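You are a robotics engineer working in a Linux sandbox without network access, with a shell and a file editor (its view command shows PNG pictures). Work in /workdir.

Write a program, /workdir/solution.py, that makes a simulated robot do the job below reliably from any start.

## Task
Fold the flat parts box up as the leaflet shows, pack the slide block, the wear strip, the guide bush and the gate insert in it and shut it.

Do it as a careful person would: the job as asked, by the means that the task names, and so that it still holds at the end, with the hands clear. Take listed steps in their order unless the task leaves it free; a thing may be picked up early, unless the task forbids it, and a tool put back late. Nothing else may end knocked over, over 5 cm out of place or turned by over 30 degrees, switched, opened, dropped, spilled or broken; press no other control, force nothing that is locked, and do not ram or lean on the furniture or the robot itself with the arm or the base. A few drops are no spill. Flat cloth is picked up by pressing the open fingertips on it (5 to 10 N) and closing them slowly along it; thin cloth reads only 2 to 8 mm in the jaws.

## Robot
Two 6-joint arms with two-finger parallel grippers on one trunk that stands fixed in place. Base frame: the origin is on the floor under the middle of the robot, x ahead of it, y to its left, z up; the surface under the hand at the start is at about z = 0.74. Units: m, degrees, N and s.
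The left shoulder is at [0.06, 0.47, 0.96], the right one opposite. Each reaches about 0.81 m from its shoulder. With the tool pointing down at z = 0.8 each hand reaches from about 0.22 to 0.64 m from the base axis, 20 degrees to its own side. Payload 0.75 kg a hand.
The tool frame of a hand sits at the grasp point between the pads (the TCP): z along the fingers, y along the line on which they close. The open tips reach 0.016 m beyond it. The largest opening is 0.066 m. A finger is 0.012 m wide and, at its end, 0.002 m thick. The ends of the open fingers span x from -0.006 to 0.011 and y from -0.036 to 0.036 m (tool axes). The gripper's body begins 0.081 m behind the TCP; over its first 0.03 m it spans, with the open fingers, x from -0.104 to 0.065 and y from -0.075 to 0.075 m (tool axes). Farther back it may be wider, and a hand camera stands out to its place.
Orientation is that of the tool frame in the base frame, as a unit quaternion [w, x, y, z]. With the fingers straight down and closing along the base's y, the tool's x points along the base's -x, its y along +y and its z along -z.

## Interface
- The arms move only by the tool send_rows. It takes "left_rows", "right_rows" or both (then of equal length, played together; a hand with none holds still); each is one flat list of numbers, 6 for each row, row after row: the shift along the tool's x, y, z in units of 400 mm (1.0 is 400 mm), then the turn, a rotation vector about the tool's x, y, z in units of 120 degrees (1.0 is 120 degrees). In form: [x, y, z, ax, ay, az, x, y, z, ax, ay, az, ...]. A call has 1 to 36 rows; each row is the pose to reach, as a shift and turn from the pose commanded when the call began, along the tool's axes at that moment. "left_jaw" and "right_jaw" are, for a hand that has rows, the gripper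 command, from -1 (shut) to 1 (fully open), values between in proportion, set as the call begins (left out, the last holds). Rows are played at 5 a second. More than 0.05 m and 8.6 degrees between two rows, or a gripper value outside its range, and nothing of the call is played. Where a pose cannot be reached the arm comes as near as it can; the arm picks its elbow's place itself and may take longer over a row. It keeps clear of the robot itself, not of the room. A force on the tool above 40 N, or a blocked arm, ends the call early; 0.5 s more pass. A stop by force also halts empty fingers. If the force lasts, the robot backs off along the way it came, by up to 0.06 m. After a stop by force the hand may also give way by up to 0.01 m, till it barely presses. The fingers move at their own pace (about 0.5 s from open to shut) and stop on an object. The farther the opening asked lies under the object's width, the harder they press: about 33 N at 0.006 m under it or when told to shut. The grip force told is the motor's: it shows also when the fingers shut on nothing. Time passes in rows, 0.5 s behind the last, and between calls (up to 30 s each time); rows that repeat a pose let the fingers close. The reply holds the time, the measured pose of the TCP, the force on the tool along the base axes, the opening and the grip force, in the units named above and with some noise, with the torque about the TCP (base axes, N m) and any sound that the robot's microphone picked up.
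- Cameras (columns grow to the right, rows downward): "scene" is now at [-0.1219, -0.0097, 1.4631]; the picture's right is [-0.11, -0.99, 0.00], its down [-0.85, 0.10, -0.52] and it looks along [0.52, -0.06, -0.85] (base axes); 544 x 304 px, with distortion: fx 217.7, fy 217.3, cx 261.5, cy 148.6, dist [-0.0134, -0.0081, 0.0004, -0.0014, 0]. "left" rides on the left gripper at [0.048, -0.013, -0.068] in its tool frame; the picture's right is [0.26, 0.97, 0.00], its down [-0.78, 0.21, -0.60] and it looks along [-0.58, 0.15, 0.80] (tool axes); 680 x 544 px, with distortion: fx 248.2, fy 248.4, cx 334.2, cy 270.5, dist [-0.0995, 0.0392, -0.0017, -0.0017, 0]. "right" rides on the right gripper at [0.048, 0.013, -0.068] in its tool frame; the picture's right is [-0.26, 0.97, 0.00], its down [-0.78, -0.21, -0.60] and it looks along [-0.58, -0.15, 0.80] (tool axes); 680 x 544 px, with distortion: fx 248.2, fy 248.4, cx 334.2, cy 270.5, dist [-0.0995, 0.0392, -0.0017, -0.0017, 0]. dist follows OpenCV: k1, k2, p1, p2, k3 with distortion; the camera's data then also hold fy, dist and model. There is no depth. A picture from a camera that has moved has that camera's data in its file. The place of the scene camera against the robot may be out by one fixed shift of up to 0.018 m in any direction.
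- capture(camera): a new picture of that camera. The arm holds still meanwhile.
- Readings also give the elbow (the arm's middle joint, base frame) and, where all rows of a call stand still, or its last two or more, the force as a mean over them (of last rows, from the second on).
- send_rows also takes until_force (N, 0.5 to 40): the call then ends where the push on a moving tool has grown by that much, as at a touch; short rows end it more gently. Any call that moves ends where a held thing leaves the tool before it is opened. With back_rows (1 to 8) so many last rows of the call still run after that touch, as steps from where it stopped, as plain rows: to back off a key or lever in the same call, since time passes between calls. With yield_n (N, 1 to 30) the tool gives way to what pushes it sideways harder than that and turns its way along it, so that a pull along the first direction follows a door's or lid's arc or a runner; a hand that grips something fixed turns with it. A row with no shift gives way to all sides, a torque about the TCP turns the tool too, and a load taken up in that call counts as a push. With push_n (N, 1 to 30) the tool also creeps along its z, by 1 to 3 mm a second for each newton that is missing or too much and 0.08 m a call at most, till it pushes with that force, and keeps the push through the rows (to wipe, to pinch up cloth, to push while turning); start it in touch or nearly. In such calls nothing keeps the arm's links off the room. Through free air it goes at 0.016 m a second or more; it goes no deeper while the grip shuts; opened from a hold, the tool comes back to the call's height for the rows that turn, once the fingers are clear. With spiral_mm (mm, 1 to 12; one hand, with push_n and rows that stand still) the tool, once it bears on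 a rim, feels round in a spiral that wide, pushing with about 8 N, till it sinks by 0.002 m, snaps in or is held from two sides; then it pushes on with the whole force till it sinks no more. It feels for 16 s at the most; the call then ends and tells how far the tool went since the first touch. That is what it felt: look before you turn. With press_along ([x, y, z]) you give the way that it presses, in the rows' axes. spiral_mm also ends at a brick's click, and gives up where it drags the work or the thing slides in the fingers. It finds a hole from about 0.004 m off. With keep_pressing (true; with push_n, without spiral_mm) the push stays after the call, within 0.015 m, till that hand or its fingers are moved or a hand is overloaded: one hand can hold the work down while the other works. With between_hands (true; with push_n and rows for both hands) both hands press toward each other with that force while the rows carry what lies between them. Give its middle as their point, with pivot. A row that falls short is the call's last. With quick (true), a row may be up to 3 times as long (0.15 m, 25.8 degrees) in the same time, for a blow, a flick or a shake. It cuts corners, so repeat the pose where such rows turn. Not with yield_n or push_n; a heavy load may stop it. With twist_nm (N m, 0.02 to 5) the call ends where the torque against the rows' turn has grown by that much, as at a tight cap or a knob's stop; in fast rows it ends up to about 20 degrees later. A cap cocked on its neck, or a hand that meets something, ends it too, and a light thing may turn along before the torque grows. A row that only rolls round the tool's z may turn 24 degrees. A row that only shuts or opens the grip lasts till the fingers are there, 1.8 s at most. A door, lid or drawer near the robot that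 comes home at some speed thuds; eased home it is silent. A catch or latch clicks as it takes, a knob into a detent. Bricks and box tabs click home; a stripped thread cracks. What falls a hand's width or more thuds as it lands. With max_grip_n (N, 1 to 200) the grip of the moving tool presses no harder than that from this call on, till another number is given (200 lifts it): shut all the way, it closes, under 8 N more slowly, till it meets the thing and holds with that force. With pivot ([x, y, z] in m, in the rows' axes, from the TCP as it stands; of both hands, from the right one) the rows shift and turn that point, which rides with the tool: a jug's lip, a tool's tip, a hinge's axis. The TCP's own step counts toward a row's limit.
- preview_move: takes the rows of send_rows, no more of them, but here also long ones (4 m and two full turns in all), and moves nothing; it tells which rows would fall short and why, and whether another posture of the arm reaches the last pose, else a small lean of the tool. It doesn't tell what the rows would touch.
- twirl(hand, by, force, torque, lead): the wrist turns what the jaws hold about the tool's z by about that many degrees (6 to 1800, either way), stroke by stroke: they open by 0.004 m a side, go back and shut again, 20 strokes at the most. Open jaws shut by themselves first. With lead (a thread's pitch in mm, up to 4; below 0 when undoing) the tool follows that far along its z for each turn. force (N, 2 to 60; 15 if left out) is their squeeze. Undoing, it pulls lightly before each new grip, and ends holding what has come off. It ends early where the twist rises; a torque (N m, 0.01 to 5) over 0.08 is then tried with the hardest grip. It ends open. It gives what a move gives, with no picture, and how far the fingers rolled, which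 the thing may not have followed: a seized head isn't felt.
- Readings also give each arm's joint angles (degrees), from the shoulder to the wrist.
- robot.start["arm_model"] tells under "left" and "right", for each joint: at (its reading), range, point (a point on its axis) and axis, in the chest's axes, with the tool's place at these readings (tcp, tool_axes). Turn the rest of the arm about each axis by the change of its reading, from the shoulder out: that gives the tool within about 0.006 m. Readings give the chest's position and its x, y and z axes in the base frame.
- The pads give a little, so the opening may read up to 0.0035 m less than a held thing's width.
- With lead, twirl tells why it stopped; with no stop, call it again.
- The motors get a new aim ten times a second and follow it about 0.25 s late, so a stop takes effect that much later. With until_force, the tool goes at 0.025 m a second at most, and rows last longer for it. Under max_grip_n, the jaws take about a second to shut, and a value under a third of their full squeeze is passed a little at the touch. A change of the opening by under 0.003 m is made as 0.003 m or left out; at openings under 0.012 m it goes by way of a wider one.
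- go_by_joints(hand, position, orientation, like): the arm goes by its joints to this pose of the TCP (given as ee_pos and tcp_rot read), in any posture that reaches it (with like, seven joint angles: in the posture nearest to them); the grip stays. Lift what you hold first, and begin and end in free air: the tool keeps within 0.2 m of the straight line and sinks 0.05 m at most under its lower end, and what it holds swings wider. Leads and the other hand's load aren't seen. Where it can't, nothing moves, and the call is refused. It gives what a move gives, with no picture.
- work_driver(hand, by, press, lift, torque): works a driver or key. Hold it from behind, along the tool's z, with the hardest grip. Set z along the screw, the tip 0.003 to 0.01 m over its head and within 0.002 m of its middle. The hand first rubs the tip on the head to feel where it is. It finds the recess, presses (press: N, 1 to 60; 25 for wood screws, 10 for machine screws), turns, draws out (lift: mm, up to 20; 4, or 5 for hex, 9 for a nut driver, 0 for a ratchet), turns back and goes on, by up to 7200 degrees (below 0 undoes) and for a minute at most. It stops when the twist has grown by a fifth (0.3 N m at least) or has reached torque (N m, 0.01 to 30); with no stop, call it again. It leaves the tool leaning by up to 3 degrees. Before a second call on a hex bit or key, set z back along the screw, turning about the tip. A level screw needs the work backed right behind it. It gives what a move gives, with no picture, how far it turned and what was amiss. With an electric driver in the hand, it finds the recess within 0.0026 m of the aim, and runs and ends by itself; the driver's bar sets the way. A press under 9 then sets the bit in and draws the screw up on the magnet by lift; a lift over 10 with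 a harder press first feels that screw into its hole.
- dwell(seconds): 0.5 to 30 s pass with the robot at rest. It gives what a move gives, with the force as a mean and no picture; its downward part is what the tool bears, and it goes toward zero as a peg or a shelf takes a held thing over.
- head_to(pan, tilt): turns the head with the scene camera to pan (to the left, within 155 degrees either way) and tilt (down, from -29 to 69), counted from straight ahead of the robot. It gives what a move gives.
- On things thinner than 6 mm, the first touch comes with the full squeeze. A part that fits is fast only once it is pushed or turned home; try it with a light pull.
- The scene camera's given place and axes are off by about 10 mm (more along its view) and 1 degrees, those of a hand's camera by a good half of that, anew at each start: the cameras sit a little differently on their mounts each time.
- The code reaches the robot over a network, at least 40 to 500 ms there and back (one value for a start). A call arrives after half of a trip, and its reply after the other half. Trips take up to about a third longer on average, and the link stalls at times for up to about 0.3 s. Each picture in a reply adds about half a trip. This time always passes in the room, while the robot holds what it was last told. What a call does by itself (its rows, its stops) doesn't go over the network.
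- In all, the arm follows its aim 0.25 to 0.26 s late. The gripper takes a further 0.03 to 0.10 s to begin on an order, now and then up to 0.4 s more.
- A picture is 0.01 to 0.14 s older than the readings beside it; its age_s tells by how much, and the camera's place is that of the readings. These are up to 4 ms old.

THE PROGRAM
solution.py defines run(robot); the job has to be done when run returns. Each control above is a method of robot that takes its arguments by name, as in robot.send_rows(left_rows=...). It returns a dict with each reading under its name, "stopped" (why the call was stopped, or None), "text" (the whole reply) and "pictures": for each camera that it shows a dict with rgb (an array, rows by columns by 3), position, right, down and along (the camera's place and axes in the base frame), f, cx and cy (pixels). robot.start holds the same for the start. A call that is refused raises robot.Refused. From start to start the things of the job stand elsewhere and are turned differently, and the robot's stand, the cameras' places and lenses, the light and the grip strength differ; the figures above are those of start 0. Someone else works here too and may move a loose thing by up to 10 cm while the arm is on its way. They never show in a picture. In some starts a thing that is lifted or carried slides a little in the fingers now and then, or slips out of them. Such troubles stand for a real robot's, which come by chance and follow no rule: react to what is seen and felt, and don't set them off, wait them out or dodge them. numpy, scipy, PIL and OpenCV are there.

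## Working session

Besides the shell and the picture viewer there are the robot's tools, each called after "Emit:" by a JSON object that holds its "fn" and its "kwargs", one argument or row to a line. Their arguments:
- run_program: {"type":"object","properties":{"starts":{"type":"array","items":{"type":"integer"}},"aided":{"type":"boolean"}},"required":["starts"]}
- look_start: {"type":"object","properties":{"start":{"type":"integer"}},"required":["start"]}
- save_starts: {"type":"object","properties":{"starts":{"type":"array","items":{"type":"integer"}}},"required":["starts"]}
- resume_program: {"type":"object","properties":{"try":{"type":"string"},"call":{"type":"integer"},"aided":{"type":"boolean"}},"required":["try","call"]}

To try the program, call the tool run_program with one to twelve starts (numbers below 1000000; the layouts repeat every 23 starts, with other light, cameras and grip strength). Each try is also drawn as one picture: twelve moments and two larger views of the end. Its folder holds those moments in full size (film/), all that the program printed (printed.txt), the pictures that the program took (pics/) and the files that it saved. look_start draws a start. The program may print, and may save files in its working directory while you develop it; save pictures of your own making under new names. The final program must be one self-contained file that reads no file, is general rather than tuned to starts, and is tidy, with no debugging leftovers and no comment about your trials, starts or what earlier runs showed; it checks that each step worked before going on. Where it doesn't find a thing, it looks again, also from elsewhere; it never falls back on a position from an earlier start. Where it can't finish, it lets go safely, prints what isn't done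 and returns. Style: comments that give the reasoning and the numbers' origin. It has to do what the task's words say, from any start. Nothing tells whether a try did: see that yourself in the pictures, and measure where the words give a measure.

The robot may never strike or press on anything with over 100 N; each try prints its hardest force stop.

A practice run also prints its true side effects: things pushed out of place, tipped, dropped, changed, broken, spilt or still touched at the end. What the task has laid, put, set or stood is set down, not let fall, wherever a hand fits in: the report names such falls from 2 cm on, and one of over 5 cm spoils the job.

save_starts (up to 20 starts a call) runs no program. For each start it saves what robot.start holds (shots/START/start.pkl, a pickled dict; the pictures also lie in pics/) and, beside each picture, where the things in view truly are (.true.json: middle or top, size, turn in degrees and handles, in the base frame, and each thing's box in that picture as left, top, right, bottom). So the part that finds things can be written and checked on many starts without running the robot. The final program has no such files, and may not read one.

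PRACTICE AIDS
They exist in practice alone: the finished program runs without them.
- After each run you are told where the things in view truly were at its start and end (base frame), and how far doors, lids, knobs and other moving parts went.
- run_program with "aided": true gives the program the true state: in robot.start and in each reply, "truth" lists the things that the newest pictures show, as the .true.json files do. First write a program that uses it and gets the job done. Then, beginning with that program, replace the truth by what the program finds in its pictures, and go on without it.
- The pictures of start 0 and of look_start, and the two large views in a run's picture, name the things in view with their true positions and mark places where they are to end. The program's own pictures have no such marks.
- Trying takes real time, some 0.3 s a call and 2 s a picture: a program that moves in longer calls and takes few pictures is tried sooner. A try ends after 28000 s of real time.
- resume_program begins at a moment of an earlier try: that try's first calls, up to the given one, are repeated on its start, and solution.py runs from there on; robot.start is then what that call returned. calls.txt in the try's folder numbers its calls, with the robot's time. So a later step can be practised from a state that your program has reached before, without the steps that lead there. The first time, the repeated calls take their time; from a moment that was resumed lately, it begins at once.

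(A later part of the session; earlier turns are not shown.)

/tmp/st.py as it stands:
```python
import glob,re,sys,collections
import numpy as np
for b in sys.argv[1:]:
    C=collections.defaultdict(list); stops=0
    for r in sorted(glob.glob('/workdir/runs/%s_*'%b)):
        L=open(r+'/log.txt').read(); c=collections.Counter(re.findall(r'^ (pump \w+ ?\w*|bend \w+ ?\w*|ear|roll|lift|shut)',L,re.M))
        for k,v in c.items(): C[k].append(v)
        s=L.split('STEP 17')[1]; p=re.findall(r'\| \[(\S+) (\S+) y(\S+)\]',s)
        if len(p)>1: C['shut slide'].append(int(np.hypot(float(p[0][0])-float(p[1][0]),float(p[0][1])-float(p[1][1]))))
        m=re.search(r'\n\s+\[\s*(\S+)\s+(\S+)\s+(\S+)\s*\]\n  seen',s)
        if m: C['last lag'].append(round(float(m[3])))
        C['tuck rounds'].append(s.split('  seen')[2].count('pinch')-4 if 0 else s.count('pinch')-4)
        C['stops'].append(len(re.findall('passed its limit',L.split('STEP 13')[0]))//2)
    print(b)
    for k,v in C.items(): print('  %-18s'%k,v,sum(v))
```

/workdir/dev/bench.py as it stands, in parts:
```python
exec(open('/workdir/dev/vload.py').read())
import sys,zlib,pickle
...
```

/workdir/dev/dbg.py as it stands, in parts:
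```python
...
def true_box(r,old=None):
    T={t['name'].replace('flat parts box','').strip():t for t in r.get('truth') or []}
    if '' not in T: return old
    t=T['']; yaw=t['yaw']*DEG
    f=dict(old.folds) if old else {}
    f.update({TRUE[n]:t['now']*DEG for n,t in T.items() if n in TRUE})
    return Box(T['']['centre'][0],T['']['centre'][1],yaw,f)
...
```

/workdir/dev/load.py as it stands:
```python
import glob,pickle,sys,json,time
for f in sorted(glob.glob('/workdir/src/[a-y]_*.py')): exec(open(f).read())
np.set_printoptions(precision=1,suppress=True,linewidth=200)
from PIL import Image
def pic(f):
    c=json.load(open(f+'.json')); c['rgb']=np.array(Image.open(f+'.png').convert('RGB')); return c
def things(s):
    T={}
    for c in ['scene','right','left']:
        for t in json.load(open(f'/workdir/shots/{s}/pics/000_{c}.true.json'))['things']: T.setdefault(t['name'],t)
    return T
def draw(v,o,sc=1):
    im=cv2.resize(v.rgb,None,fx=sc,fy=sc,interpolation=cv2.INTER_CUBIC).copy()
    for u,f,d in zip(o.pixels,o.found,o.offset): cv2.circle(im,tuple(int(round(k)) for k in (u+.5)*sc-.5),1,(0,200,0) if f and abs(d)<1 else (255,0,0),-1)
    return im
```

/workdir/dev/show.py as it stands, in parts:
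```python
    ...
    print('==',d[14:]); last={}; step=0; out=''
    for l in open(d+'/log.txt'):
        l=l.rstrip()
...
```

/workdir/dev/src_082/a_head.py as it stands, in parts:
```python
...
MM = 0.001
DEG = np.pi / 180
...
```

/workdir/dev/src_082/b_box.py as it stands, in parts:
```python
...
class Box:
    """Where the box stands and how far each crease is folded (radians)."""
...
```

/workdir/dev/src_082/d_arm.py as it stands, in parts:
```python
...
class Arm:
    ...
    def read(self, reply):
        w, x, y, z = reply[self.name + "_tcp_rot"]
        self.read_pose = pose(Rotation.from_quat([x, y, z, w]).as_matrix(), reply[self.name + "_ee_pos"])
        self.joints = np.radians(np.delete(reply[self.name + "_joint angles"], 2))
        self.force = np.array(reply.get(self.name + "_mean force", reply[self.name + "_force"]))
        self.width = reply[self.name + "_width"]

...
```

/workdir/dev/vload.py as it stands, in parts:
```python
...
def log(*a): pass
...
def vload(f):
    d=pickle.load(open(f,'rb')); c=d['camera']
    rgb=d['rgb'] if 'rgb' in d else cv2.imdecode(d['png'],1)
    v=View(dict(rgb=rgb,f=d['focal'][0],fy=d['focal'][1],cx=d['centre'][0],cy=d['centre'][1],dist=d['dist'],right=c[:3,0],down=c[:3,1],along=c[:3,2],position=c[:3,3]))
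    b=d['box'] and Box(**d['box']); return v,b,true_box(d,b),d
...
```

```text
truly, at the start (base frame, m): flat parts box middle [0.513, -0.173, 0.741], turned 169.0 degrees; slide block middle [0.559, 0.168, 0.761], turned -170.0 degrees; flat parts box inside top [0.512, -0.174, 0.743], turned 169.0 degrees; wear strip middle [0.453, 0.237, 0.76], turned -170.0 degrees; guide bush middle [0.469, 0.152, 0.761], turned -170.0 degrees; gate insert middle [0.543, 0.254, 0.76], turned -170.0 degrees; flat parts box right front ear middle [0.417, -0.055, 0.741], turned to -0.0 degrees (shut 90.0, open 0.0); flat parts box right side middle [0.398, -0.151, 0.741], turned to 0.0 degrees (shut 90.0, open 0.0); flat parts box right back ear middle [0.381, -0.245, 0.741], turned to 0.0 degrees (shut 90.0, open 0.0); flat parts box front wall middle [0.531, -0.078, 0.741], turned to -0.0 degrees (shut 90.0, open 0.0); flat parts box wall top middle [0.536, -0.051, 0.741], turned to -0.0 degrees (shut 90.0, open 0.0); flat parts box inner wall middle [0.541, -0.024, 0.741], turned to -0.0 degrees (shut 90.0, open 0.0); flat parts box back wall middle [0.494, -0.267, 0.741], turned to -0.0 degrees (shut 90.0, open 0.0); flat parts box right lid wing middle [0.373, -0.339, 0.741], turned to 0.0 degrees (shut 90.0, open 0.0); grey kit board middle [0.506, 0.211, 0.746], turned -170.0 degrees; flat parts box left front ear middle [0.645, -0.099, 0.741], turned to -0.0 degrees (shut 90.0, open 0.0)
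truly, at the end (base frame, m): flat parts box middle [0.328, -0.104, 0.741], turned -157.0 degrees; slide block middle [0.406, -0.114, 0.759], turned 138.0 degrees; flat parts box inside top [0.328, -0.106, 0.743], turned -157.0 degrees; wear strip middle [0.387, 0.049, 0.748], turned 158.0 degrees; guide bush middle [0.351, -0.063, 0.752], turned -77.0 degrees; gate insert middle [0.283, -0.089, 0.751], turned 23.0 degrees; flat parts box right back ear middle [0.297, -0.192, 0.765], turned to 89.5 degrees (shut 90.0, open 0.0); flat parts box back wall middle [0.356, -0.171, 0.766], turned to 87.4 degrees (shut 90.0, open 0.0); grey kit board middle [0.515, 0.21, 0.746], turned -169.0 degrees; flat parts box right lid wing middle [0.249, -0.142, 0.771], turned to 89.1 degrees (shut 90.0, open 0.0); flat parts box right side middle [0.244, -0.14, 0.766], turned to 91.5 degrees (shut 90.0, open 0.0); flat parts box lid middle [0.331, -0.111, 0.79], turned to 93.0 degrees (shut 90.0, open 0.0); flat parts box left back ear middle [0.414, -0.141, 0.766], turned to 89.5 degrees (shut 90.0, open 0.0)
truly, parts that move: flat parts box right front ear turns from 90 (shut) to 0 (open) degrees: -0 at the start, -17.6 to 157.3 on the way, 89.6 at the end; flat parts box right side turns from 90 (shut) to 0 (open) degrees: 0 at the start, -0.2 to 145.6 on the way, 91.5 at the end; flat parts box right back ear turns from 90 (shut) to 0 (open) degrees: 0 at the start, -17.7 to 157.7 on the way, 89.5 at the end; flat parts box front wall turns from 90 (shut) to 0 (open) degrees: -0 at the start, -1.7 to 90.6 on the way, 89.5 at the end; flat parts box wall top turns from 90 (shut) to 0 (open) degrees: -0 at the start, -0 to 84.2 on the way, 81.2 at the end; flat parts box inner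 wall turns from 90 (shut) to 0 (open) degrees: -0 at the start, -0.3 to 136.6 on the way, 97.8 at the end; flat parts box back wall turns from 90 (shut) to 0 (open) degrees: -0 at the start, -1.4 to 90.5 on the way, 87.4 at the end; flat parts box right lid wing turns from 90 (shut) to 0 (open) degrees: 0 at the start, 0 to 163.4 on the way, 89.1 at the end
mishap: sabotage
mishap: sabotage
mishap: sabotage
mishap: a finger has come down on something beside the wear strip
mishap: a finger has come down on something beside the wear strip
mishap: stopped in row 1 (left hand): the force on the tool passed its limit at 40 N (the readings are from after the stop); the commanded pose is now the measured one
mishap: stopped in row 1 (left hand): the force on the tool passed its limit at 57 N (the readings are from after the stop); the commanded pose is now the measured one
mishap: stopped in row 1 (left hand): the force on the tool passed its limit at 46 N (the readings are from after the stop); the commanded pose is now the measured one
mishap: stopped in row 1 (left hand): the force on the tool passed its limit at 50 N (the readings are from after the stop); the commanded pose is now the measured one
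mishap: stopped in row 1 (left hand): the force on the tool passed its limit at 42 N (the readings are from after the stop); the commanded pose is now the measured one
mishap: stopped in row 1 (left hand): the force on the tool passed its limit at 40 N (the readings are from after the stop); the commanded pose is now the measured one
mishap: sabotage
mishap: sabotage
mishap: sabotage
mishap: out of reach
mishap: a finger has come down on something beside the guide bush
mishap: sabotage
mishap: sabotage
mishap: the lid has come down on a wall
letting go: the right hand cannot reach [ 0.3 -0.   0.8]
letting go: the right hand cannot reach [ 0.3 -0.   0.9]
The box is folded, packed and shut.

start 133: the program ran to its end; ended at 4087 s after 2140 calls; force stops 2, the hardest at 42 N; side effects: rb gate is still touched; rb bush was dropped, not set down; rb slide was dropped, not set down; slide block was let fall 7 cm into its place; picture: runs/083_start133/film.png
truly, at the start (base frame, m): flat parts box middle [0.332, -0.125, 0.741], turned -91.0 degrees; slide block middle [0.401, 0.233, 0.761], turned -32.0 degrees; flat parts box inside top [0.334, -0.125, 0.743], turned -91.0 degrees; wear strip middle [0.434, 0.111, 0.76], turned -32.0 degrees; guide bush middle [0.479, 0.185, 0.761], turned -32.0 degrees; gate insert middle [0.355, 0.159, 0.76], turned -32.0 degrees; flat parts box left side middle [0.333, -0.009, 0.741], turned to 0.0 degrees (shut 90.0, open 0.0); flat parts box back wall middle [0.428, -0.126, 0.741], turned to -0.0 degrees (shut 90.0, open 0.0); flat parts box left back ear middle [0.429, -0.01, 0.741], turned to 0.0 degrees (shut 90.0, open 0.0); flat parts box front wall middle [0.236, -0.124, 0.741], turned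 to -0.0 degrees (shut 90.0, open 0.0); flat parts box left front ear middle [0.236, -0.008, 0.741], turned to -0.0 degrees (shut 90.0, open 0.0); flat parts box wall top middle [0.208, -0.124, 0.741], turned to -0.0 degrees (shut 90.0, open 0.0); flat parts box right side middle [0.331, -0.241, 0.741], turned to 0.0 degrees (shut 90.0, open 0.0); flat parts box inner wall middle [0.181, -0.123, 0.741], turned to 0.0 degrees (shut 90.0, open 0.0); flat parts box lid middle [0.519, -0.127, 0.741], turned to 0.0 degrees (shut 90.0, open 0.0); flat parts box left lid wing middle [0.524, -0.022, 0.741], turned to 0.0 degrees (shut 90.0, open 0.0)
truly, at the end (base frame, m): flat parts box middle [0.347, -0.122, 0.741], turned -162.0 degrees; slide block middle [0.392, -0.137, 0.752], turned -73.0 degrees; flat parts box inside top [0.347, -0.123, 0.743], turned -162.0 degrees; wear strip middle [0.323, -0.154, 0.751], turned -72.0 degrees; guide bush middle [0.21, 0.274, 0.758], turned -35.0 degrees; gate insert middle [0.298, 0.336, 1.028], turned 35.0 degrees; flat parts box right back ear middle [0.308, -0.206, 0.765], turned to 89.5 degrees (shut 90.0, open 0.0); flat parts box back wall middle [0.369, -0.191, 0.766], turned to 86.9 degrees (shut 90.0, open 0.0); grey kit board middle [0.412, 0.165, 0.746], turned -32.0 degrees; flat parts box right lid wing middle [0.264, -0.152, 0.78], turned to 88.6 degrees (shut 90.0, open 0.0); flat parts box lid middle [0.349, -0.129, 0.798], turned to 86.6 degrees (shut 90.0, open 0.0); flat parts box right side middle [0.26, -0.15, 0.766], turned to 91.4 degrees (shut 90.0, open 0.0); flat parts box left back ear middle [0.428, -0.167, 0.765], turned to 89.5 degrees (shut 90.0, open 0.0); blue t-shirt middle [0.543, -0.622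, 0.785], its own corners (two of the hem, then the upper outer ends) [[0.586, -0.523, 0.742], [0.567, -0.555, 0.741], [0.503, -0.525, 0.77], [0.517, -0.525, 0.744]], the middle of its top edge [0.521, -0.683, 0.816], 12% lying open; flat parts box left lid wing middle [0.429, -0.097, 0.78], turned to 92.0 degrees (shut 90.0, open 0.0); flat parts box lid flap middle [0.328, -0.065, 0.785], turned to 91.3 degrees (shut 90.0, open 0.0)
truly, parts that move: flat parts box left side turns from 90 (shut) to 0 (open) degrees: 0 at the start, 0 to 147.4 on the way, 91.5 at the end; flat parts box back wall turns from 90 (shut) to 0 (open) degrees: -0 at the start, -1.2 to 90.5 on the way, 86.9 at the end; flat parts box left back ear turns from 90 (shut) to 0 (open) degrees: 0 at the start, -22.9 to 159.8 on the way, 89.5 at the end; flat parts box front wall turns from 90 (shut) to 0 (open) degrees: -0 at the start, -1.1 to 90.7 on the way, 89.6 at the end; flat parts box left front ear turns from 90 (shut) to 0 (open) degrees: -0 at the start, -22.7 to 158.9 on the way, 89.7 at the end; flat parts box wall top turns from 90 (shut) to 0 (open) degrees: -0 at the start, -0.7 to 81.4 on the way, 77.8 at the end; flat parts box right side turns from 90 (shut) to 0 (open) degrees: 0 at the start, 0 to 146.9 on the way, 91.4 at the end; flat parts box inner wall turns from 90 (shut) to 0 (open) degrees: 0 at the start, -0.3 to 139.3 on the way, 101.2 at the end
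mishap: stopped in row 7 (right hand): the force on the tool passed its limit at 40 N (the readings are from after the stop); the commanded pose is now the measured one
mishap: sabotage
mishap: sabotage
mishap: sabotage
mishap: sabotage
mishap: sabotage
mishap: sabotage
mishap: there is no way to take the gate insert to its place
mishap: there is no way to take the gate insert to its place
mishap: the lid has come down on a wall
mishap: the lid has come down on a wall
mishap: stopped in row 13 (right hand): the force on the tool passed its limit at 42 N (the readings are from after the stop); the commanded pose is now the measured one
Stopped: the lid does not stay shut. Not done: shut the lid.

start 134: the program ran to its end; ended at 2000 s after 1191 calls; force stops 0; side effects: rb wear was dropped, not set down; rb bush was dropped, not set down; wear strip was let fall 8 cm into its place; guide bush was let fall 6 cm into its place; picture: runs/083_start134/film.png
truly, at the start (base frame, m): flat parts box middle [0.294, -0.247, 0.741], turned -63.0 degrees; slide block middle [0.456, 0.166, 0.761], turned -58.0 degrees; flat parts box inside top [0.296, -0.246, 0.743], turned -63.0 degrees; wear strip middle [0.43, 0.042, 0.76], turned -58.0 degrees; guide bush middle [0.504, 0.088, 0.761], turned -58.0 degrees; gate insert middle [0.382, 0.12, 0.76], turned -58.0 degrees; grey kit board middle [0.435, 0.1, 0.746], turned -58.0 degrees; flat parts box left side middle [0.242, -0.143, 0.741], turned to 0.0 degrees (shut 90.0, open 0.0); flat parts box left back ear middle [0.328, -0.101, 0.741], turned to 0.0 degrees (shut 90.0, open 0.0); flat parts box left lid wing middle [0.417, -0.068, 0.741], turned to 0.0 degrees (shut 90.0, open 0.0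); flat parts box left front ear middle [0.155, -0.187, 0.741], turned to -0.0 degrees (shut 90.0, open 0.0); flat parts box back wall middle [0.38, -0.204, 0.741], turned to -0.0 degrees (shut 90.0, open 0.0); flat parts box front wall middle [0.208, -0.29, 0.741], turned to -0.0 degrees (shut 90.0, open 0.0); flat parts box lid middle [0.462, -0.164, 0.741], turned to -0.0 degrees (shut 90.0, open 0.0); flat parts box wall top middle [0.183, -0.303, 0.741], turned to -0.0 degrees (shut 90.0, open 0.0); flat parts box inner wall middle [0.158, -0.315, 0.741], turned to -0.0 degrees (shut 90.0, open 0.0)
truly, at the end (base frame, m): flat parts box middle [0.325, -0.119, 0.741], turned -154.0 degrees; slide block middle [0.368, -0.127, 0.752], turned 26.0 degrees; flat parts box inside top [0.326, -0.12, 0.743], turned -154.0 degrees; wear strip middle [0.305, -0.158, 0.751], turned -63.0 degrees; guide bush middle [0.344, -0.08, 0.752], turned -150.0 degrees; gate insert middle [0.283, -0.113, 0.751], turned 25.0 degrees; flat parts box right back ear middle [0.297, -0.208, 0.766], turned to 89.6 degrees (shut 90.0, open 0.0); flat parts box back wall middle [0.357, -0.184, 0.766], turned to 87.4 degrees (shut 90.0, open 0.0); flat parts box right lid wing middle [0.249, -0.161, 0.771], turned to 89.4 degrees (shut 90.0, open 0.0); flat parts box right side middle [0.243, -0.159, 0.766], turned to 89.3 degrees (shut 90.0, open 0.0); flat parts box lid middle [0.328, -0.125, 0.79], turned to 93.0 degrees (shut 90.0, open 0.0); flat parts box left back ear middle [0.413, -0.152, 0.766], turned to 89.4 degrees (shut 90.0, open 0.0); grey kit board middle [0.435, 0.1, 0.746], turned -58.0 degrees; flat parts box right front ear middle [0.239, -0.085, 0.766], turned to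 89.6 degrees (shut 90.0, open 0.0); flat parts box wall top middle [0.295, -0.057, 0.791], turned to 79.7 degrees (shut 90.0, open 0.0); flat parts box left lid wing middle [0.406, -0.084, 0.771], turned to 88.8 degrees (shut 90.0, open 0.0)
truly, parts that move: flat parts box left side turns from 90 (shut) to 0 (open) degrees: 0 at the start, 0 to 147.3 on the way, 89.3 at the end; flat parts box left back ear turns from 90 (shut) to 0 (open) degrees: 0 at the start, -22.6 to 158.8 on the way, 89.4 at the end; flat parts box left lid wing turns from 90 (shut) to 0 (open) degrees: 0 at the start, 0 to 162.9 on the way, 88.8 at the end; flat parts box left front ear turns from 90 (shut) to 0 (open) degrees: -0 at the start, -22.5 to 160.1 on the way, 89.6 at the end; flat parts box back wall turns from 90 (shut) to 0 (open) degrees: -0 at the start, -1.3 to 90.5 on the way, 87.4 at the end; flat parts box front wall turns from 90 (shut) to 0 (open) degrees: -0 at the start, -0.9 to 90.7 on the way, 89.5 at the end; flat parts box lid turns from 90 (shut) to 0 (open) degrees: -0 at the start, -1 to 93 on the way, 93 at the end; flat parts box wall top turns from 90 (shut) to 0 (open) degrees: -0 at the start, -0 to 81.5 on the way, 79.7 at the end
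looking again: refused: it found no way there; nothing moved
looking again: refused: it found no way there; nothing moved
mishap: sabotage
mishap: sabotage
mishap: sabotage
mishap: there is no way to take the wear strip to its place
mishap: sabotage
mishap: sabotage
mishap: sabotage
mishap: sabotage
mishap: sabotage
The box is folded, packed and shut.

start 135: the program ran to its end; ended at 1953 s after 1290 calls; force stops 0; side effects: rb slide was dropped, not set down; slide block was let fall 5 cm into its place; picture: runs/083_start135/film.png
truly, at the start (base frame, m): flat parts box middle [0.339, -0.151, 0.741], turned -79.0 degrees; slide block middle [0.481, 0.127, 0.761], turned -177.0 degrees; flat parts box inside top [0.341, -0.15, 0.743], turned -79.0 degrees; wear strip middle [0.384, 0.209, 0.76], turned -177.0 degrees; guide bush middle [0.389, 0.122, 0.761], turned -177.0 degrees; gate insert middle [0.476, 0.214, 0.76], turned -177.0 degrees; grey kit board middle [0.433, 0.177, 0.746], turned -177.0 degrees; flat parts box left side middle [0.317, -0.037, 0.741], turned to 0.0 degrees (shut 90.0, open 0.0); flat parts box left back ear middle [0.411, -0.019, 0.741], turned to 0.0 degrees (shut 90.0, open 0.0); flat parts box back wall middle [0.434, -0.132, 0.741], turned to -0.0 degrees (shut 90.0, open 0.0); flat parts box front wall middle [0.245, -0.169, 0.741], turned to -0.0 degrees (shut 90.0, open 0.0); flat parts box left front ear middle [0.221, -0.055, 0.741], turned to -0.0 degrees (shut 90.0, open 0.0); flat parts box wall top middle [0.217, -0.174, 0.741], turned to -0.0 degrees (shut 90.0, open 0.0); flat parts box inner wall middle [0.19, -0.18, 0.741], turned to -0.0 degrees (shut 90.0, open 0.0); flat parts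 box right side middle [0.361, -0.265, 0.741], turned to 0.0 degrees (shut 90.0, open 0.0); flat parts box left lid wing middle [0.506, -0.011, 0.741], turned to 0.0 degrees (shut 90.0, open 0.0)
truly, at the end (base frame, m): flat parts box middle [0.33, -0.095, 0.741], turned -156.0 degrees; slide block middle [0.369, -0.104, 0.752], turned 117.0 degrees; flat parts box inside top [0.331, -0.097, 0.743], turned -156.0 degrees; wear strip middle [0.31, -0.131, 0.751], turned 116.0 degrees; guide bush middle [0.353, -0.059, 0.752], turned -147.0 degrees; gate insert middle [0.288, -0.084, 0.751], turned -155.0 degrees; flat parts box right back ear middle [0.3, -0.184, 0.766], turned to 89.6 degrees (shut 90.0, open 0.0); grey kit board middle [0.433, 0.177, 0.746], turned -177.0 degrees; flat parts box back wall middle [0.36, -0.161, 0.766], turned to 87.4 degrees (shut 90.0, open 0.0); flat parts box right lid wing middle [0.253, -0.135, 0.772], turned to 91.7 degrees (shut 90.0, open 0.0); flat parts box right side middle [0.246, -0.133, 0.766], turned to 89.3 degrees (shut 90.0, open 0.0); flat parts box lid middle [0.333, -0.102, 0.79], turned to 92.8 degrees (shut 90.0, open 0.0); flat parts box left back ear middle [0.417, -0.131, 0.766], turned to 89.6 degrees (shut 90.0, open 0.0); blue t-shirt middle [0.593, -0.621, 0.786], its own corners (two of the hem, then the upper outer ends) [[0.636, -0.523, 0.742], [0.617, -0.555, 0.741], [0.552, -0.524, 0.771], [0.567, -0.525, 0.744]], the middle of its top edge [0.572, -0.68, 0.819], 12% lying open; flat parts box wall top middle [0.302, -0.033, 0.791], turned to 80.8 degrees (shut 90.0, open 0.0)
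truly, parts that move: flat parts box left side turns from 90 (shut) to 0 (open) degrees: 0 at the start, 0 to 146.1 on the way, 89.2 at the end; flat parts box left back ear turns from 90 (shut) to 0 (open) degrees: 0 at the start, -18.7 to 159.2 on the way, 89.6 at the end; flat parts box back wall turns from 90 (shut) to 0 (open) degrees: -0 at the start, -1.4 to 90.5 on the way, 87.4 at the end; flat parts box front wall turns from 90 (shut) to 0 (open) degrees: -0 at the start, -1.6 to 90.7 on the way, 89.5 at the end; flat parts box left front ear turns from 90 (shut) to 0 (open) degrees: -0 at the start, -18.5 to 159.6 on the way, 89.7 at the end; flat parts box wall top turns from 90 (shut) to 0 (open) degrees: -0 at the start, -0 to 82.9 on the way, 80.8 at the end; flat parts box inner wall turns from 90 (shut) to 0 (open) degrees: -0 at the start, -0.4 to 138.4 on the way, 98.3 at the end; flat parts box right side turns from 90 (shut) to 0 (open) degrees: 0 at the start, 0 to 148.6 on the way, 89.3 at the end
mishap: sabotage
mishap: sabotage
mishap: sabotage
mishap: sabotage
mishap: sabotage
mishap: sabotage
mishap: sabotage
mishap: the gate insert is not in the jaws
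mishap: sabotage
The box is folded, packed and shut.

start 136: the program ran to its end; ended at 3202 s after 1931 calls; force stops 1, the hardest at 40 N; side effects: none; picture: runs/083_start136/film.png
truly, at the start (base frame, m): flat parts box middle [0.315, -0.232, 0.741], turned -71.0 degrees; slide block middle [0.499, 0.037, 0.761], turned 163.0 degrees; flat parts box inside top [0.317, -0.232, 0.743], turned -71.0 degrees; wear strip middle [0.436, 0.147, 0.76], turned 163.0 degrees; guide bush middle [0.411, 0.063, 0.761], turned 163.0 degrees; gate insert middle [0.524, 0.12, 0.76], turned 163.0 degrees; grey kit board middle [0.471, 0.1, 0.746], turned 163.0 degrees; flat parts box left back ear middle [0.368, -0.092, 0.741], turned to 0.0 degrees (shut 90.0, open 0.0); flat parts box left side middle [0.278, -0.122, 0.741], turned to 0.0 degrees (shut 90.0, open 0.0); flat parts box left lid wing middle [0.461, -0.071, 0.741], turned to 0.0 degrees (shut 90.0, open 0.0); flat parts box back wall middle [0.406, -0.201, 0.741], turned to -0.0 degrees (shut 90.0, open 0.0); flat parts box left front ear middle [0.185, -0.154, 0.741], turned to -0.0 degrees (shut 90.0, open 0.0); flat parts box front wall middle [0.224, -0.263, 0.741], turned to -0.0 degrees (shut 90.0, open 0.0); flat parts box wall top middle [0.197, -0.272, 0.741], turned to -0.0 degrees (shut 90.0, open 0.0); flat parts box lid middle [0.492, -0.172, 0.741], turned to -0.0 degrees (shut 90.0, open 0.0); flat parts box right side middle [0.352, -0.342, 0.741], turned to 0.0 degrees (shut 90.0, open 0.0)
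truly, at the end (base frame, m): flat parts box middle [0.348, -0.103, 0.741], turned -153.0 degrees; slide block middle [0.391, -0.111, 0.752], turned 118.0 degrees; flat parts box inside top [0.349, -0.104, 0.743], turned -153.0 degrees; wear strip middle [0.328, -0.144, 0.751], turned 117.0 degrees; guide bush middle [0.367, -0.061, 0.752], turned -161.0 degrees; gate insert middle [0.305, -0.094, 0.751], turned -151.0 degrees; flat parts box right back ear middle [0.323, -0.193, 0.765], turned to 89.5 degrees (shut 90.0, open 0.0); flat parts box back wall middle [0.382, -0.168, 0.766], turned to 87.6 degrees (shut 90.0, open 0.0); flat parts box right lid wing middle [0.273, -0.147, 0.769], turned to 89.0 degrees (shut 90.0, open 0.0); flat parts box right side middle [0.267, -0.145, 0.766], turned to 91.3 degrees (shut 90.0, open 0.0); flat parts box lid middle [0.352, -0.109, 0.787], turned to 95.2 degrees (shut 90.0, open 0.0); flat parts box left back ear middle [0.436, -0.135, 0.765], turned to 89.5 degrees (shut 90.0, open 0.0); grey kit board middle [0.471, 0.101, 0.746], turned 164.0 degrees
truly, parts that move: flat parts box left back ear turns from 90 (shut) to 0 (open) degrees: 0 at the start, -17.5 to 156.4 on the way, 89.5 at the end; flat parts box left side turns from 90 (shut) to 0 (open) degrees: 0 at the start, 0 to 145.5 on the way, 91.3 at the end; flat parts box left lid wing turns from 90 (shut) to 0 (open) degrees: 0 at the start, 0 to 162.4 on the way, 88.6 at the end; flat parts box back wall turns from 90 (shut) to 0 (open) degrees: -0 at the start, -1.9 to 90.5 on the way, 87.6 at the end; flat parts box left front ear turns from 90 (shut) to 0 (open) degrees: -0 at the start, -17.3 to 160.3 on the way, 89.6 at the end; flat parts box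 front wall turns from 90 (shut) to 0 (open) degrees: -0 at the start, -0.9 to 90.6 on the way, 89.5 at the end; flat parts box wall top turns from 90 (shut) to 0 (open) degrees: -0 at the start, -1.6 to 83.6 on the way, 81.9 at the end; flat parts box lid turns from 90 (shut) to 0 (open) degrees: -0 at the start, -0.4 to 95.2 on the way, 95.2 at the end
mishap: stopped in row 7 (right hand): the held thing left the tool; the commanded pose is now the measured one
mishap: stopped in row 10 (right hand): the force on the tool passed its limit at 40 N (the readings are from after the stop); the commanded pose is now the measured one
mishap: sabotage
mishap: sabotage
mishap: a finger has come down on something beside the slide block
mishap: a finger has come down on something beside the slide block
mishap: sabotage
mishap: a finger has come down on something beside the wear strip
mishap: there is no way to take the wear strip to its place
mishap: a finger has come down on something beside the wear strip
mishap: sabotage
mishap: sabotage
mishap: sabotage
mishap: sabotage
mishap: sabotage
mishap: the lid has come down on a wall
mishap: the lid has come down on a wall
mishap: the lid has come down on a wall
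The box is folded, packed and shut.
```

```bash
cd /workdir && python3 /tmp/st.py 081 083 | cut -c1-200; python3 dev/show.py 083:127,130,136 17 17 | cut -c1-200
```

```text
081
  pump right side    [5, 1, 1, 1, 1, 2, 1, 1, 3, 2, 2, 2] 22
  bend right side    [1, 1, 1, 1, 1, 1, 1, 1, 1, 1, 1, 1] 12
  pump left side     [2, 2, 1, 1, 1, 1, 1, 1, 1, 1, 1, 1] 14
  bend left side     [1, 2, 1, 1, 1, 1, 1, 1, 3, 1, 1, 2] 16
  ear                [4, 4, 4, 4, 4, 5, 4, 4, 4, 5, 4, 4] 50
  pump inner         [3, 2, 2, 1, 1, 1, 1, 1, 2, 2, 2, 2] 20
  bend inner         [1, 1, 1, 1, 1, 1, 1, 1, 1, 1, 1, 1] 12
  pump front         [1, 1, 1, 1, 2, 1, 3, 1, 1, 1, 1, 1] 15
  roll               [1, 1, 1, 1, 1, 1, 1, 1, 1, 1, 2, 1] 13
  pump right wing    [1, 1, 1, 1, 1, 1, 1, 2, 2, 2, 1, 1] 15
  bend right wing    [1, 1, 1, 1, 1, 1, 1, 1, 1, 1, 1, 1] 12
  pump left wing     [1, 3, 1, 1, 1, 2, 1, 1, 2, 1, 1, 1] 16
  bend left wing     [1, 1, 1, 1, 1, 1, 1, 1, 1, 1, 1, 1] 12
  pump flap          [1, 1, 1, 1, 1, 1, 1, 1, 1, 1, 1, 1] 12
  bend flap          [1, 1, 1, 1, 1, 2, 1, 1, 1, 1, 1, 1] 13
  lift               [1, 1, 1, 1, 1, 1, 1, 1, 1, 1, 1, 1] 12
  shut               [1, 1, 1, 1, 1, 1, 1, 1, 1, 1, 1, 1] 12
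  shut slide         [2, 4, 3, 4, 4, 4, 2, 5, 1, 4, 5, 4] 42
  last lag           [-5, -3, -5, -4, -4, -4, -3, -4, -3, -4, -5, -4] -48
  tuck rounds        [1, 1, 1, 1, 1, 1, 1, 1, 1, 1, 1, 1] 12
  stops              [1, 1, 0, 0, 1, 0, 2, 0, 2, 0, 1, 0] 8
083
  pump right side    [1, 1, 2, 5, 3, 1, 1, 1, 1, 1, 2, 2] 21
  bend right side    [1, 1, 1, 1, 1, 1, 1, 1, 2, 1, 1, 1] 13
  pump left side     [1, 1, 1, 1, 1, 1, 1, 1, 2, 1, 1, 1] 13
  bend left side     [1, 3, 1, 1, 1, 1, 2, 1, 2, 1, 1, 1] 16
  ear                [4, 4, 4, 4, 4, 4, 4, 4, 4, 4, 4, 4] 48
  pump inner         [2, 1, 1, 1, 2, 1, 1, 1, 2, 1, 1, 1] 15
  bend inner         [1, 3, 1, 1, 1, 1, 1, 1, 1, 1, 1, 2] 15
  pump front         [1, 1, 1, 1, 1, 1, 2, 1, 1, 1, 1, 2] 14
  roll               [1, 1, 1, 1, 1, 1, 2, 1, 1, 1, 1, 1] 13
  pump right wing    [1, 1, 1, 1, 1, 1, 1, 1, 2, 1, 1, 1] 13
  bend right wing    [1, 1, 1, 1, 1, 2, 1, 1, 1, 1, 1, 1] 13
  pump left wing     [1, 1, 1, 1, 1, 1, 2, 2, 2, 1, 1, 1] 15
  bend left wing     [1, 1, 1, 1, 2, 2, 1, 1, 1, 1, 1, 1] 14
  pump flap          [1, 1, 1, 1, 1, 1, 1, 1, 1, 1, 1, 1] 12
  bend flap          [1, 1, 1, 1, 1, 1, 1, 1, 1, 1, 1, 1] 12
  lift               [1, 1, 1, 1, 1, 1, 1, 1, 1, 1, 1, 1] 12
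  shut               [2, 1, 2, 1, 1, 3, 5, 2, 7, 1, 1, 4] 30
  shut slide         [10, 9, 5, 3, 3, 4, 13, 14, 11, 4, 2, 8] 86
  last lag           [-5, -3, -2, -2, -3, -3, 0, -3, 1, -2, -4, 0] -26
  tuck rounds        [8, 1, 8, 1, 1, 15, 29, 8, 20, 1, 1, 22] 115
  stops              [0, 2, 0, 1, 1, 0, 2, 0, 1, 0, 0, 1] 8
== 083_start127
STEP 17 shut the lid call 1444 t=2586 real 4924
 shut
 [-3 -1 -4. ]
 pinch [3 -2 -0] 49.0
 pinch [4 -3 -0] 45.1
 pinch [4 -3 -0] 40.3
 pinch [5 -4 -0] 34.7
 STOP stopped in row 3 (right hand): the held thing left the tool; 
 pinch [6 -5 -7] 30.8
 [1 -5 -11] [-6 -10 2]
 pinch [2 -6. -11] 26.9
 [2 -6. -12. ] [-5. -11 1]
 pinch [3 -6 -11] 22.4
 [3 -7 -12] [-5. -9 2]
 MISHAP the lid has come down on a wall
 seen 1487 fit 0.93 doubt 1 err 0 -1 -0 | [328 -99 y-154] BW=47 RBE=86 LID=38 RW=94
 shut
 [-1 -1. -4]
 pinch [2 -1 0. ] 48.2
 pinch [3 -2. -0] 44.5
 pinch [3 -3. -0] 40.6
 pinch [4 -4 -1] 36.1
 pinch [5 -5 -1] 31.4
 [6 -5. -0] [-5. -9 2]
 [6 -5 -0] [-5. -10 2]
 [6 -6. -0] [-5 -11 3]
 [1 -1 -1]
 seen 1527 fit 0.96 doubt 0 err 1 0 0 RBE-5 LS+4 LBE-4 | [328 -102 y-154] BW=88 RBE=90 LBE=89 LID=93 FLAP=86 RW=92 LW=88
END DONE t=2781 real 5226 [335 -104 741 y-154 t0] RS=89 BW=88 RBE=90 LBE=89 LID=93 RW=92
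== 083_start130
STEP 17 shut the lid call 1180 t=1684 real 3146
 shut
 [-4 1 -1]
 pinch [3 -3 -0] 48.6
 pinch [4 -4. -1. ] 44.9
 pinch [4 -4 -0] 40.8
 pinch [5 -5 -1] 36.0
 pinch [6 -6. -2] 32.3
 [7 -6. -0] [-5 -10 2]
 [7 -6 -5] [-6 -11. 8]
 [6 -6 -10] [-5 -8 11]
 STOP stopped in row 4 (right hand): the held thing left the tool; 
 pinch [3 -7 -10] 27.2
 [3 -8 -11] [-5 -12 2]
 pinch [3 -9 -10] 22.4
 [4 -9 -11] [-5 -11 1]
 MISHAP the lid has come down on a wall
 seen 1223 fit 0.77 doubt 2 err 1 0 1 BW-3 LID+6 | [331 -104 y-155] BW=48 RBE=86 LBE=86 LID=43 RW=92
 seen 1226 fit 0.92 doubt 1 err -0 1 0 | [331 -104 y-155]
 shut
 [-2 -0 -5. ]
 pinch [1. -0 -1. ] 49.0
 pinch [2 -2 -0] 45.2
 pinch [2 -3 -1. ] 40.5
 pinch [3 -4 -1] 35.7
 pinch [4. -6 -1] 30.9
 [5 -5 -1. ] [-5 -11 2]
 [3 -5 -6] [-6 -12 9]
 pinch [6 -7 0] 24.8
 [7 -6 -1] [-6 -10 2. ]
 [4 -5 -6] [-7 -11 7]
 pinch [8 -7 -0] 21.1
 [7 -7 -1] [-6 -10 3]
 [6 -6 -8] [-7 -11 11]
 MISHAP the lid has come down on a wall
 seen 1269 fit 0.95 doubt 1 err -0 0 1 | [333 -110 y-155] LW=89
 shut
 seen 1272 fit 0.93 err 0 -0 1 LW+4 | [333 -110 y-155]
 [-1. -1 -1]
 pinch [0 -1 1] 49.3
 pinch [1 -2 0] 45.2
 pinch [2 -3 0] 40.5
 pinch [3. -4 0] 35.7
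 pinch [4 -4 0] 31.6
 [5 -4 0] [-4 -10 2]
 [5 -5. 1] [-6 -10 2]
 [5 -4 1] [-6. -12 3]
 [0 -1 -3]
 seen 1308 fit 0.97 doubt 0 err 1 0 -0 RBE-4 LBE-4 LW+4 | [333 -112 y-154] RS=91 BW=87 RBE=90 LBE=89 LID=93 FLAP=87
END DONE t=1957 real 3965 [338 -117 741 y-154 t0] RS=91 BW=87 WT=78 RBE=90 LBE=89 RFE=90 LID=93 RW=92
== 083_start136
STEP 17 shut the lid call 1762 t=2885 real 5947
 shut
 [-3. 0 -3]
 pinch [2 -2 -1] 48.7
 pinch [3 -3 -1. ] 44.8
 pinch [4 -3 -1] 41.2
 pinch [4 -4 -1] 35.0
 pinch [6 -5 -1] 29.4
 [7 -5 -1] [-4 -9. 2]
 [7. -5. -4] [-6 -13 7]
 [6 -4 -9] [-7 -15. 13]
 STOP 1, the hardest at 40 N / stopped in row 5 (right hand): the held thing left the tool; 
 pinch [4 -8. -9] 27.2
 [3 -8. -12] [-4. -6 1]
 pinch [3 -8 -10] 22.4
 [3 -7 -12] [-6. -11 2]
 MISHAP the lid has come down on a wall
 seen 1806 fit 0.71 doubt 2 err 1 -1 -0 LID+5 FLAP+18 WRONG | [334 -109 y-154] BW=48 WT=82 RBE=86 LBE=86 LID=43
 seen 1809 fit 0.89 doubt 1 err 1 -1 -1 | [334 -109 y-154]
 shut
 [-3 -1 -6]
 pinch [0 -2 -0. ] 49.3
 pinch [1 -3 -1] 44.5
 pinch [2 -4 -1] 40.9
 pinch [3 -5. -1] 34.2
 pinch [4 -6 -2] 31.4
 [5 -4 -0] [-6 -10 2. ]
 [5 -7 -5] [-5 -10 8. ]
 [5 -7 -10] [-4 -8 12]
 pinch [5 -4 0] 26.9
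 [5 -4 -0] [-5. -10 3. ]
 [4 -4 -4] [-6 -11 6]
 [4 -4 -9] [-7 -12 12]
 pinch [5 -6 0] 23.0
 [5 -5 -0] [-5. -10 2]
 [5 -5 -4] [-6 -11 6. ]
 [4 -5 -9] [-7 -14 13. ]
 MISHAP the lid has come down on a wall
 seen 1853 fit 0.91 doubt 1 err 0 0 -0 RBE-3 | [339 -124 y-153] RW=88
 shut
 seen 1856 fit 0.94 err 0 -0 -0 RBE-3 | [339 -124 y-153]
 [-12 1 -17]
 pinch [1 -2 -2] 49.3
 pinch [3 -3 -2] 44.8
 pinch [4 -6 -3] 40.3
 pinch [5 -7. -2] 36.1
 STOP 1, the hardest at 40 N / stopped in row 3 (right hand): the held thing left the tool; 
 pinch [6. -4 -3] 30.2
 [2 -6 -10] [-6 -11 2]
 pinch [1 -7 -10] 25.8
 [1 -7 -12] [-4 -9 3]
 pinch [2 -8. -10] 21.6
 [2 -8 -12] [-5 -9 3]
 MISHAP the lid has come down on a wall
 seen 1890 fit 0.90 doubt 1 err 1 0 -0 RBE-4 | [345 -117 y-153] RS=92 LS=92 RBE=88 LBE=88 LID=45 FLAP=66 RW=90
 shut
 seen 1893 fit 0.93 err 1 0 -0 RBE-4 | [345 -117 y-153]
 [-15 4 -19]
 pinch [2 -2 -1] 49.3
 pinch [1 -2 -2] 43.1
 pinch [2 -4 -2] 39.8
 pinch [4 -5 -2] 34.2
 pinch [4 -6 -2] 30.0
 [5 -6 -3. ] [-5 -7 3]
 [5 -6 -2] [-5 -8 3]
 [6 -6 -2] [-5 -10 4]
 [0 0. 0. ]
 seen 1929 fit 0.94 doubt 0 err 1 -0 -0 RBE-6 | [346 -103 y-153] BW=88 RBE=90 LBE=90 LID=95 FLAP=84
END DONE t=3202 real 6369 [348 -103 741 y-153 t0] RS=91 BW=88 RBE=90 LBE=90 LID=95 RW=89
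```

```bash
cd /workdir && cat > /tmp/t3.py <<'E'
exec(open('/workdir/dev/vload.py').read())
import zlib
for run in sorted(glob.glob('runs/08[0-3]_*')):
    try: d=pickle.loads(zlib.decompress(open(run+'/step17.ck','rb').read()))
    except Exception: continue
    t=true_box(dict(truth=list(d['all'].values()))); b=Box(**d['box'])
    L=open(run+'/log.txt').read(); L=L[L.index('STEP 17'):]; first=L.split(' shut\n')[1] if ' shut\n' in L else ''
    lags=re.findall(r'\n\s+\[\s*(\S+)\s+(\S+)\s+(\S+?)\s*\] \[',first); p=re.findall(r'pinch\s+\[\s*(\S+)\s+(\S+)\s+(\S+?)\s*\] (\S+)',first)
    f=lambda n:'%.1f'%(t.folds[n]/DEG)
    print(run[5:8],run[-3:],'FAIL' if 'come down' in first else 'ok  ',L.count(' shut\n'),'RW',f('right wing'),'LW',f('left wing'),'RS',f('right side'),'LS',f('left side'),'BW',f('back'),'LID',f('lid'),'FL',f('flap'),'box %.0f %.0f %.0f'%(b.x/MM,b.y/MM,b.yaw/DEG),'z',[l[2] for l in lags[:3]],'p5',p[4] if len(p)>4 else '')
E
python3 /tmp/t3.py | sort -k3,3 -s | cut -c1-200
```

```text
080 t72 FAIL 2 RW 94.6 LW 89.0 RS 88.6 LS 88.6 BW 30.3 LID -0.2 FL 57.1 box 332 -105 -154 z ['-0.2', '-5.7', '-10.4'] p5 ('6.8', '-5.2', '-0.1', '31.2')
080 t83 FAIL 2 RW 94.7 LW 93.3 RS 88.6 LS 89.3 BW 29.5 LID -0.3 FL 56.9 box 330 -101 -155 z ['-1.2', '-5.7', '-10.3'] p5 ('7.3', '-6.9', '-2.', '29.4')
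082 116 FAIL 3 RW 89.8 LW 94.7 RS 88.7 LS 88.6 BW 29.3 LID -0.5 FL 57.3 box 348 -86 -160 z ['-1.2', '-5.8', '-9.9'] p5 ('7.4', '-5.7', '-0.6', '32.4')
082 119 FAIL 2 RW 95.7 LW 92.6 RS 88.9 LS 89.8 BW 28.9 LID -0.9 FL 57.1 box 331 -100 -156 z ['-0.9', '-5.8', '-10.6'] p5 ('6.', '-6.', '-1.3', '31.2')
082 120 FAIL 3 RW 89.9 LW 89.7 RS 88.6 LS 88.7 BW 30.3 LID -0.8 FL 56.4 box 337 -154 -160 z ['-0.3', '-6.5', '-0.2'] p5 ('5.1', '-6.6', '-1.6', '31.3')
082 121 FAIL 5 RW 94.2 LW 92.3 RS 88.6 LS 88.6 BW 29.8 LID -0.8 FL 57.1 box 334 -121 -156 z ['-0.1', '-6.5', '-1.'] p5 ('7.2', '-5.7', '-0.6', '31.2')
082 124 FAIL 9 RW 95.1 LW 95.9 RS 88.7 LS 89.1 BW 30.1 LID -0.6 FL 57.0 box 304 -96 -153 z ['-1.8', '-10.5', '-3.'] p5 ('6.7', '-5.2', '-0.7', '30.0')
083 125 FAIL 2 RW 91.1 LW 94.9 RS 88.8 LS 89.2 BW 29.2 LID -0.8 FL 57.1 box 337 -107 -155 z ['-2.1', '-6.5', '-9.7'] p5 ('7.7', '-5.6', '-1.8', '30.4')
083 127 FAIL 2 RW 95.1 LW 89.4 RS 88.8 LS 88.8 BW 29.3 LID -0.4 FL 57.3 box 325 -96 -153 z ['-11.4', '-12.', '-12.5'] p5 ('6.6', '-5.5', '-7.5', '30.8')
083 130 FAIL 3 RW 93.6 LW 90.1 RS 88.5 LS 88.6 BW 30.2 LID -0.1 FL 56.3 box 330 -101 -155 z ['-0.4', '-5.6', '-10.2'] p5 ('6.6', '-6.', '-2.1', '32.3')
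083 131 FAIL 5 RW 92.6 LW 90.0 RS 88.6 LS 90.2 BW 27.8 LID -0.8 FL 55.9 box 323 -121 -148 z ['-1.3', '-5.2', '-9.2'] p5 ('4.8', '-3.1', '-1.4', '31.0')
083 132 FAIL 2 RW 89.1 LW 92.1 RS 88.8 LS 88.8 BW 25.8 LID -1.1 FL 56.4 box 322 -81 -161 z ['-0.2', '-6.3', '0.1'] p5 ('6.2', '-4.7', '-0.2', '31.5')
083 133 FAIL 9 RW 88.0 LW 93.4 RS 88.7 LS 88.6 BW 27.3 LID -0.9 FL 58.4 box 340 -133 -161 z ['-1.3', '-7.1', '-11.'] p5 ('5.9', '-5.2', '-1.9', '29.3')
083 136 FAIL 4 RW 89.3 LW 88.8 RS 88.8 LS 88.8 BW 29.9 LID -0.3 FL 51.6 box 333 -101 -155 z ['-1.5', '-4.7', '-9.3'] p5 ('6.6', '-5.8', '-1.3', '29.4')
080 t69 ok   2 RW 89.4 LW 89.4 RS 88.6 LS 88.7 BW 30.4 LID -0.1 FL 57.1 box 332 -151 -159 z ['0.1', '1.6', '0.7'] p5 ('5.', '-5.9', '0.4', '31.3')
080 t71 ok   2 RW 85.5 LW 94.5 RS 88.7 LS 88.8 BW 31.8 LID -0.1 FL 57.2 box 340 -146 -162 z ['-1.1', '-0.7', '-1.1'] p5 ('3.7', '-6.5', '-1.', '31.1')
080 t75 ok   1 RW 93.8 LW 94.2 RS 88.6 LS 88.7 BW 30.5 LID -1.1 FL 56.9 box 339 -149 -160 z ['-1.4', '0.2', '0.2'] p5 ('4.5', '-3.7', '-2.1', '29.7')
080 t77 ok   1 RW 89.4 LW 88.9 RS 88.5 LS 88.6 BW 29.4 LID 0.1 FL 56.5 box 332 -159 -165 z ['-0.3', '-0.1', '0.2'] p5 ('4.9', '-6.9', '-0.7', '31.3')
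080 t81 ok   1 RW 94.9 LW 92.6 RS 88.7 LS 88.7 BW 30.2 LID -0.1 FL 56.5 box 329 -101 -156 z ['-2.1', '-1.1', '-1.7'] p5 ('5.5', '-6.5', '-2.8', '30.6')
080 t86 ok   1 RW 94.3 LW 89.3 RS 88.7 LS 89.1 BW 31.4 LID -0.1 FL 56.9 box 331 -99 -156 z ['-0.5', '-5.3', '0.3'] p5 ('5.6', '-6.6', '-1.3', '31.2')
080 t87 ok   1 RW 87.6 LW 86.8 RS 88.7 LS 88.7 BW 30.7 LID -0.2 FL 56.5 box 333 -103 -155 z ['-0.3', '-0.', '0.4'] p5 ('8.6', '-7.2', '-0.5', '29.5')
080 t88 ok   1 RW 92.2 LW 92.6 RS 88.5 LS 88.6 BW 29.4 LID -0.4 FL 56.6 box 315 -102 -155 z ['1.1', '1.6', '1.8'] p5 ('5.2', '-6.2', '-0.', '32.3')
080 t90 ok   1 RW 91.2 LW 89.8 RS 88.8 LS 89.4 BW 31.3 LID -0.0 FL 57.4 box 338 -152 -159 z ['-1.3', '-1.9', '-1.2'] p5 ('3.6', '-5.3', '-2.', '29.9')
080 t91 ok   1 RW 88.9 LW 88.9 RS 88.7 LS 88.7 BW 29.0 LID -0.1 FL 56.5 box 331 -101 -155 z ['-3.', '-2.4', '-1.7'] p5 ('4.6', '-6.7', '-3.2', '31.3')
081 100 ok   1 RW 89.1 LW 88.0 RS 88.7 LS 88.9 BW 30.5 LID -0.1 FL 56.8 box 345 -158 -165 z ['-1.1', '-0.7', '-0.1'] p5 ('5.6', '-6.5', '-0.6', '29.5')
081 101 ok   1 RW 88.7 LW 90.6 RS 88.7 LS 88.7 BW 29.6 LID -0.1 FL 56.5 box 333 -146 -159 z ['-2.9', '-2.7', '-1.9'] p5 ('3.3', '-5.1', '-3.6', '32.3')
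081 102 ok   1 RW 91.2 LW 90.5 RS 89.1 LS 90.2 BW 31.8 LID -0.3 FL 57.9 box 332 -104 -156 z ['-0.', '0.9', '1.'] p5 ('7.6', '-6.1', '-0.3', '31.2')
081 103 ok   1 RW 94.5 LW 92.9 RS 88.6 LS 88.6 BW 30.2 LID -0.4 FL 56.6 box 329 -102 -155 z ['-1.4', '0.1', '-0.5'] p5 ('5.7', '-6.', '-1.6', '30.8')
081 105 ok   1 RW 94.6 LW 89.1 RS 88.6 LS 88.7 BW 31.1 LID -0.4 FL 57.0 box 339 -148 -161 z ['-0.6', '-0.2', '0.1'] p5 ('4.', '-5.3', '-1.3', '29.8')
081 107 ok   1 RW 90.3 LW 91.2 RS 88.7 LS 88.7 BW 32.2 LID -0.7 FL 57.0 box 333 -103 -156 z ['-0.4', '0.5', '0.7'] p5 ('5.7', '-5.2', '-2.4', '29.6')
081 108 ok   1 RW 94.7 LW 93.7 RS 88.7 LS 88.7 BW 31.1 LID -1.1 FL 57.4 box 333 -106 -154 z ['-0.3', '0.5', '0.3'] p5 ('5.4', '-6.', '-1.', '29.4')
081 112 ok   1 RW 91.0 LW 97.2 RS 88.7 LS 88.7 BW 31.2 LID -0.1 FL 57.5 box 334 -147 -159 z ['-1.', '-0.6', '-1.2'] p5 ('3.9', '-6.1', '-1.4', '29.8')
081 t93 ok   1 RW 88.5 LW 92.7 RS 88.7 LS 89.8 BW 31.8 LID -0.4 FL 56.8 box 333 -101 -156 z ['-1.3', '-0.6', '-0.3'] p5 ('6.7', '-6.', '-1.6', '30.0')
081 t96 ok   1 RW 89.8 LW 89.5 RS 88.8 LS 89.7 BW 30.2 LID -0.3 FL 56.5 box 341 -149 -162 z ['0.4', '1.', '1.'] p5 ('5.6', '-5.8', '-0.5', '31.0')
081 t97 ok   1 RW 89.6 LW 89.5 RS 88.7 LS 88.7 BW 30.5 LID -0.1 FL 57.2 box 302 -130 -170 z ['-1.2', '0.1', '-0.'] p5 ('4.6', '-5.', '-1.8', '31.2')
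081 t99 ok   1 RW 94.3 LW 93.7 RS 88.8 LS 88.8 BW 31.0 LID -0.2 FL 56.9 box 339 -151 -160 z ['-1.5', '-1.', '-1.2'] p5 ('4.', '-6.2', '-1.5', '29.6')
082 113 ok   2 RW 91.1 LW 89.6 RS 88.8 LS 89.2 BW 29.8 LID -1.2 FL 56.8 box 327 -105 -153 z ['0.', '-3.1', '-7.9'] p5 ('3.6', '-3.8', '-0.4', '31.2')
082 114 ok   2 RW 87.5 LW 89.1 RS 88.8 LS 89.2 BW 30.2 LID -0.3 FL 57.4 box 335 -102 -156 z ['-0.4', '-4.3', '-9.2'] p5 ('3.3', '-3.2', '-0.1', '31.2')
082 115 ok   1 RW 89.7 LW 92.2 RS 88.6 LS 89.6 BW 24.0 LID -1.7 FL 55.9 box 420 88 -175 z [] p5 
082 117 ok   1 RW 89.8 LW 88.6 RS 88.6 LS 88.7 BW 29.1 LID -0.5 FL 56.2 box 316 -107 -151 z ['-2.1', '-7.', '-0.7'] p5 ('7.2', '-7.1', '-1.', '29.6')
082 118 ok   3 RW 90.2 LW 92.3 RS 88.6 LS 89.8 BW 29.8 LID -0.5 FL 56.6 box 334 -103 -155 z ['0.3', '-0.5', '-3.'] p5 ('1.9', '-2.2', '0.7', '31.2')
082 122 ok   2 RW 91.1 LW 90.0 RS 88.8 LS 89.0 BW 29.6 LID -0.5 FL 56.9 box 330 -119 -153 z ['-2.2', '-2.1', '-2.7'] p5 ('3.1', '-1.6', '-0.2', '30.7')
082 123 ok   2 RW 89.3 LW 92.2 RS 88.7 LS 88.7 BW 30.1 LID -0.2 FL 56.8 box 309 -165 -165 z ['0.3', '-0.5', '-2.2'] p5 ('1.9', '-4.1', '0.4', '31.2')
083 126 ok   1 RW 89.4 LW 89.9 RS 88.7 LS 89.3 BW 28.5 LID -0.5 FL 56.5 box 319 -118 -154 z ['-0.6', '1.2', '0.7'] p5 ('4.9', '-5.9', '-2.', '29.7')
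083 128 ok   1 RW 93.3 LW 94.7 RS 89.0 LS 89.9 BW 29.5 LID -0.4 FL 57.2 box 318 -130 -155 z ['-0.6', '-0.3', '-0.'] p5 ('4.2', '-5.1', '0.3', '31.0')
083 129 ok   1 RW 93.3 LW 91.0 RS 88.6 LS 88.7 BW 28.9 LID 2.0 FL 57.1 box 332 -101 -156 z ['-0.2', '-5.8', '0.9'] p5 ('6.5', '-6.4', '0.5', '31.4')
083 134 ok   1 RW 90.5 LW 90.2 RS 88.6 LS 89.3 BW 30.6 LID -0.9 FL 57.0 box 331 -116 -155 z ['-2.', '-1.', '-0.5'] p5 ('5.', '-4.9', '-0.9', '32.0')
083 135 ok   1 RW 93.2 LW 93.2 RS 88.7 LS 88.7 BW 28.0 LID -0.6 FL 56.6 box 331 -94 -156 z ['-0.3', '0.5', '0.3'] p5 ('5.4', '-5.4', '-0.5', '32.3')
```

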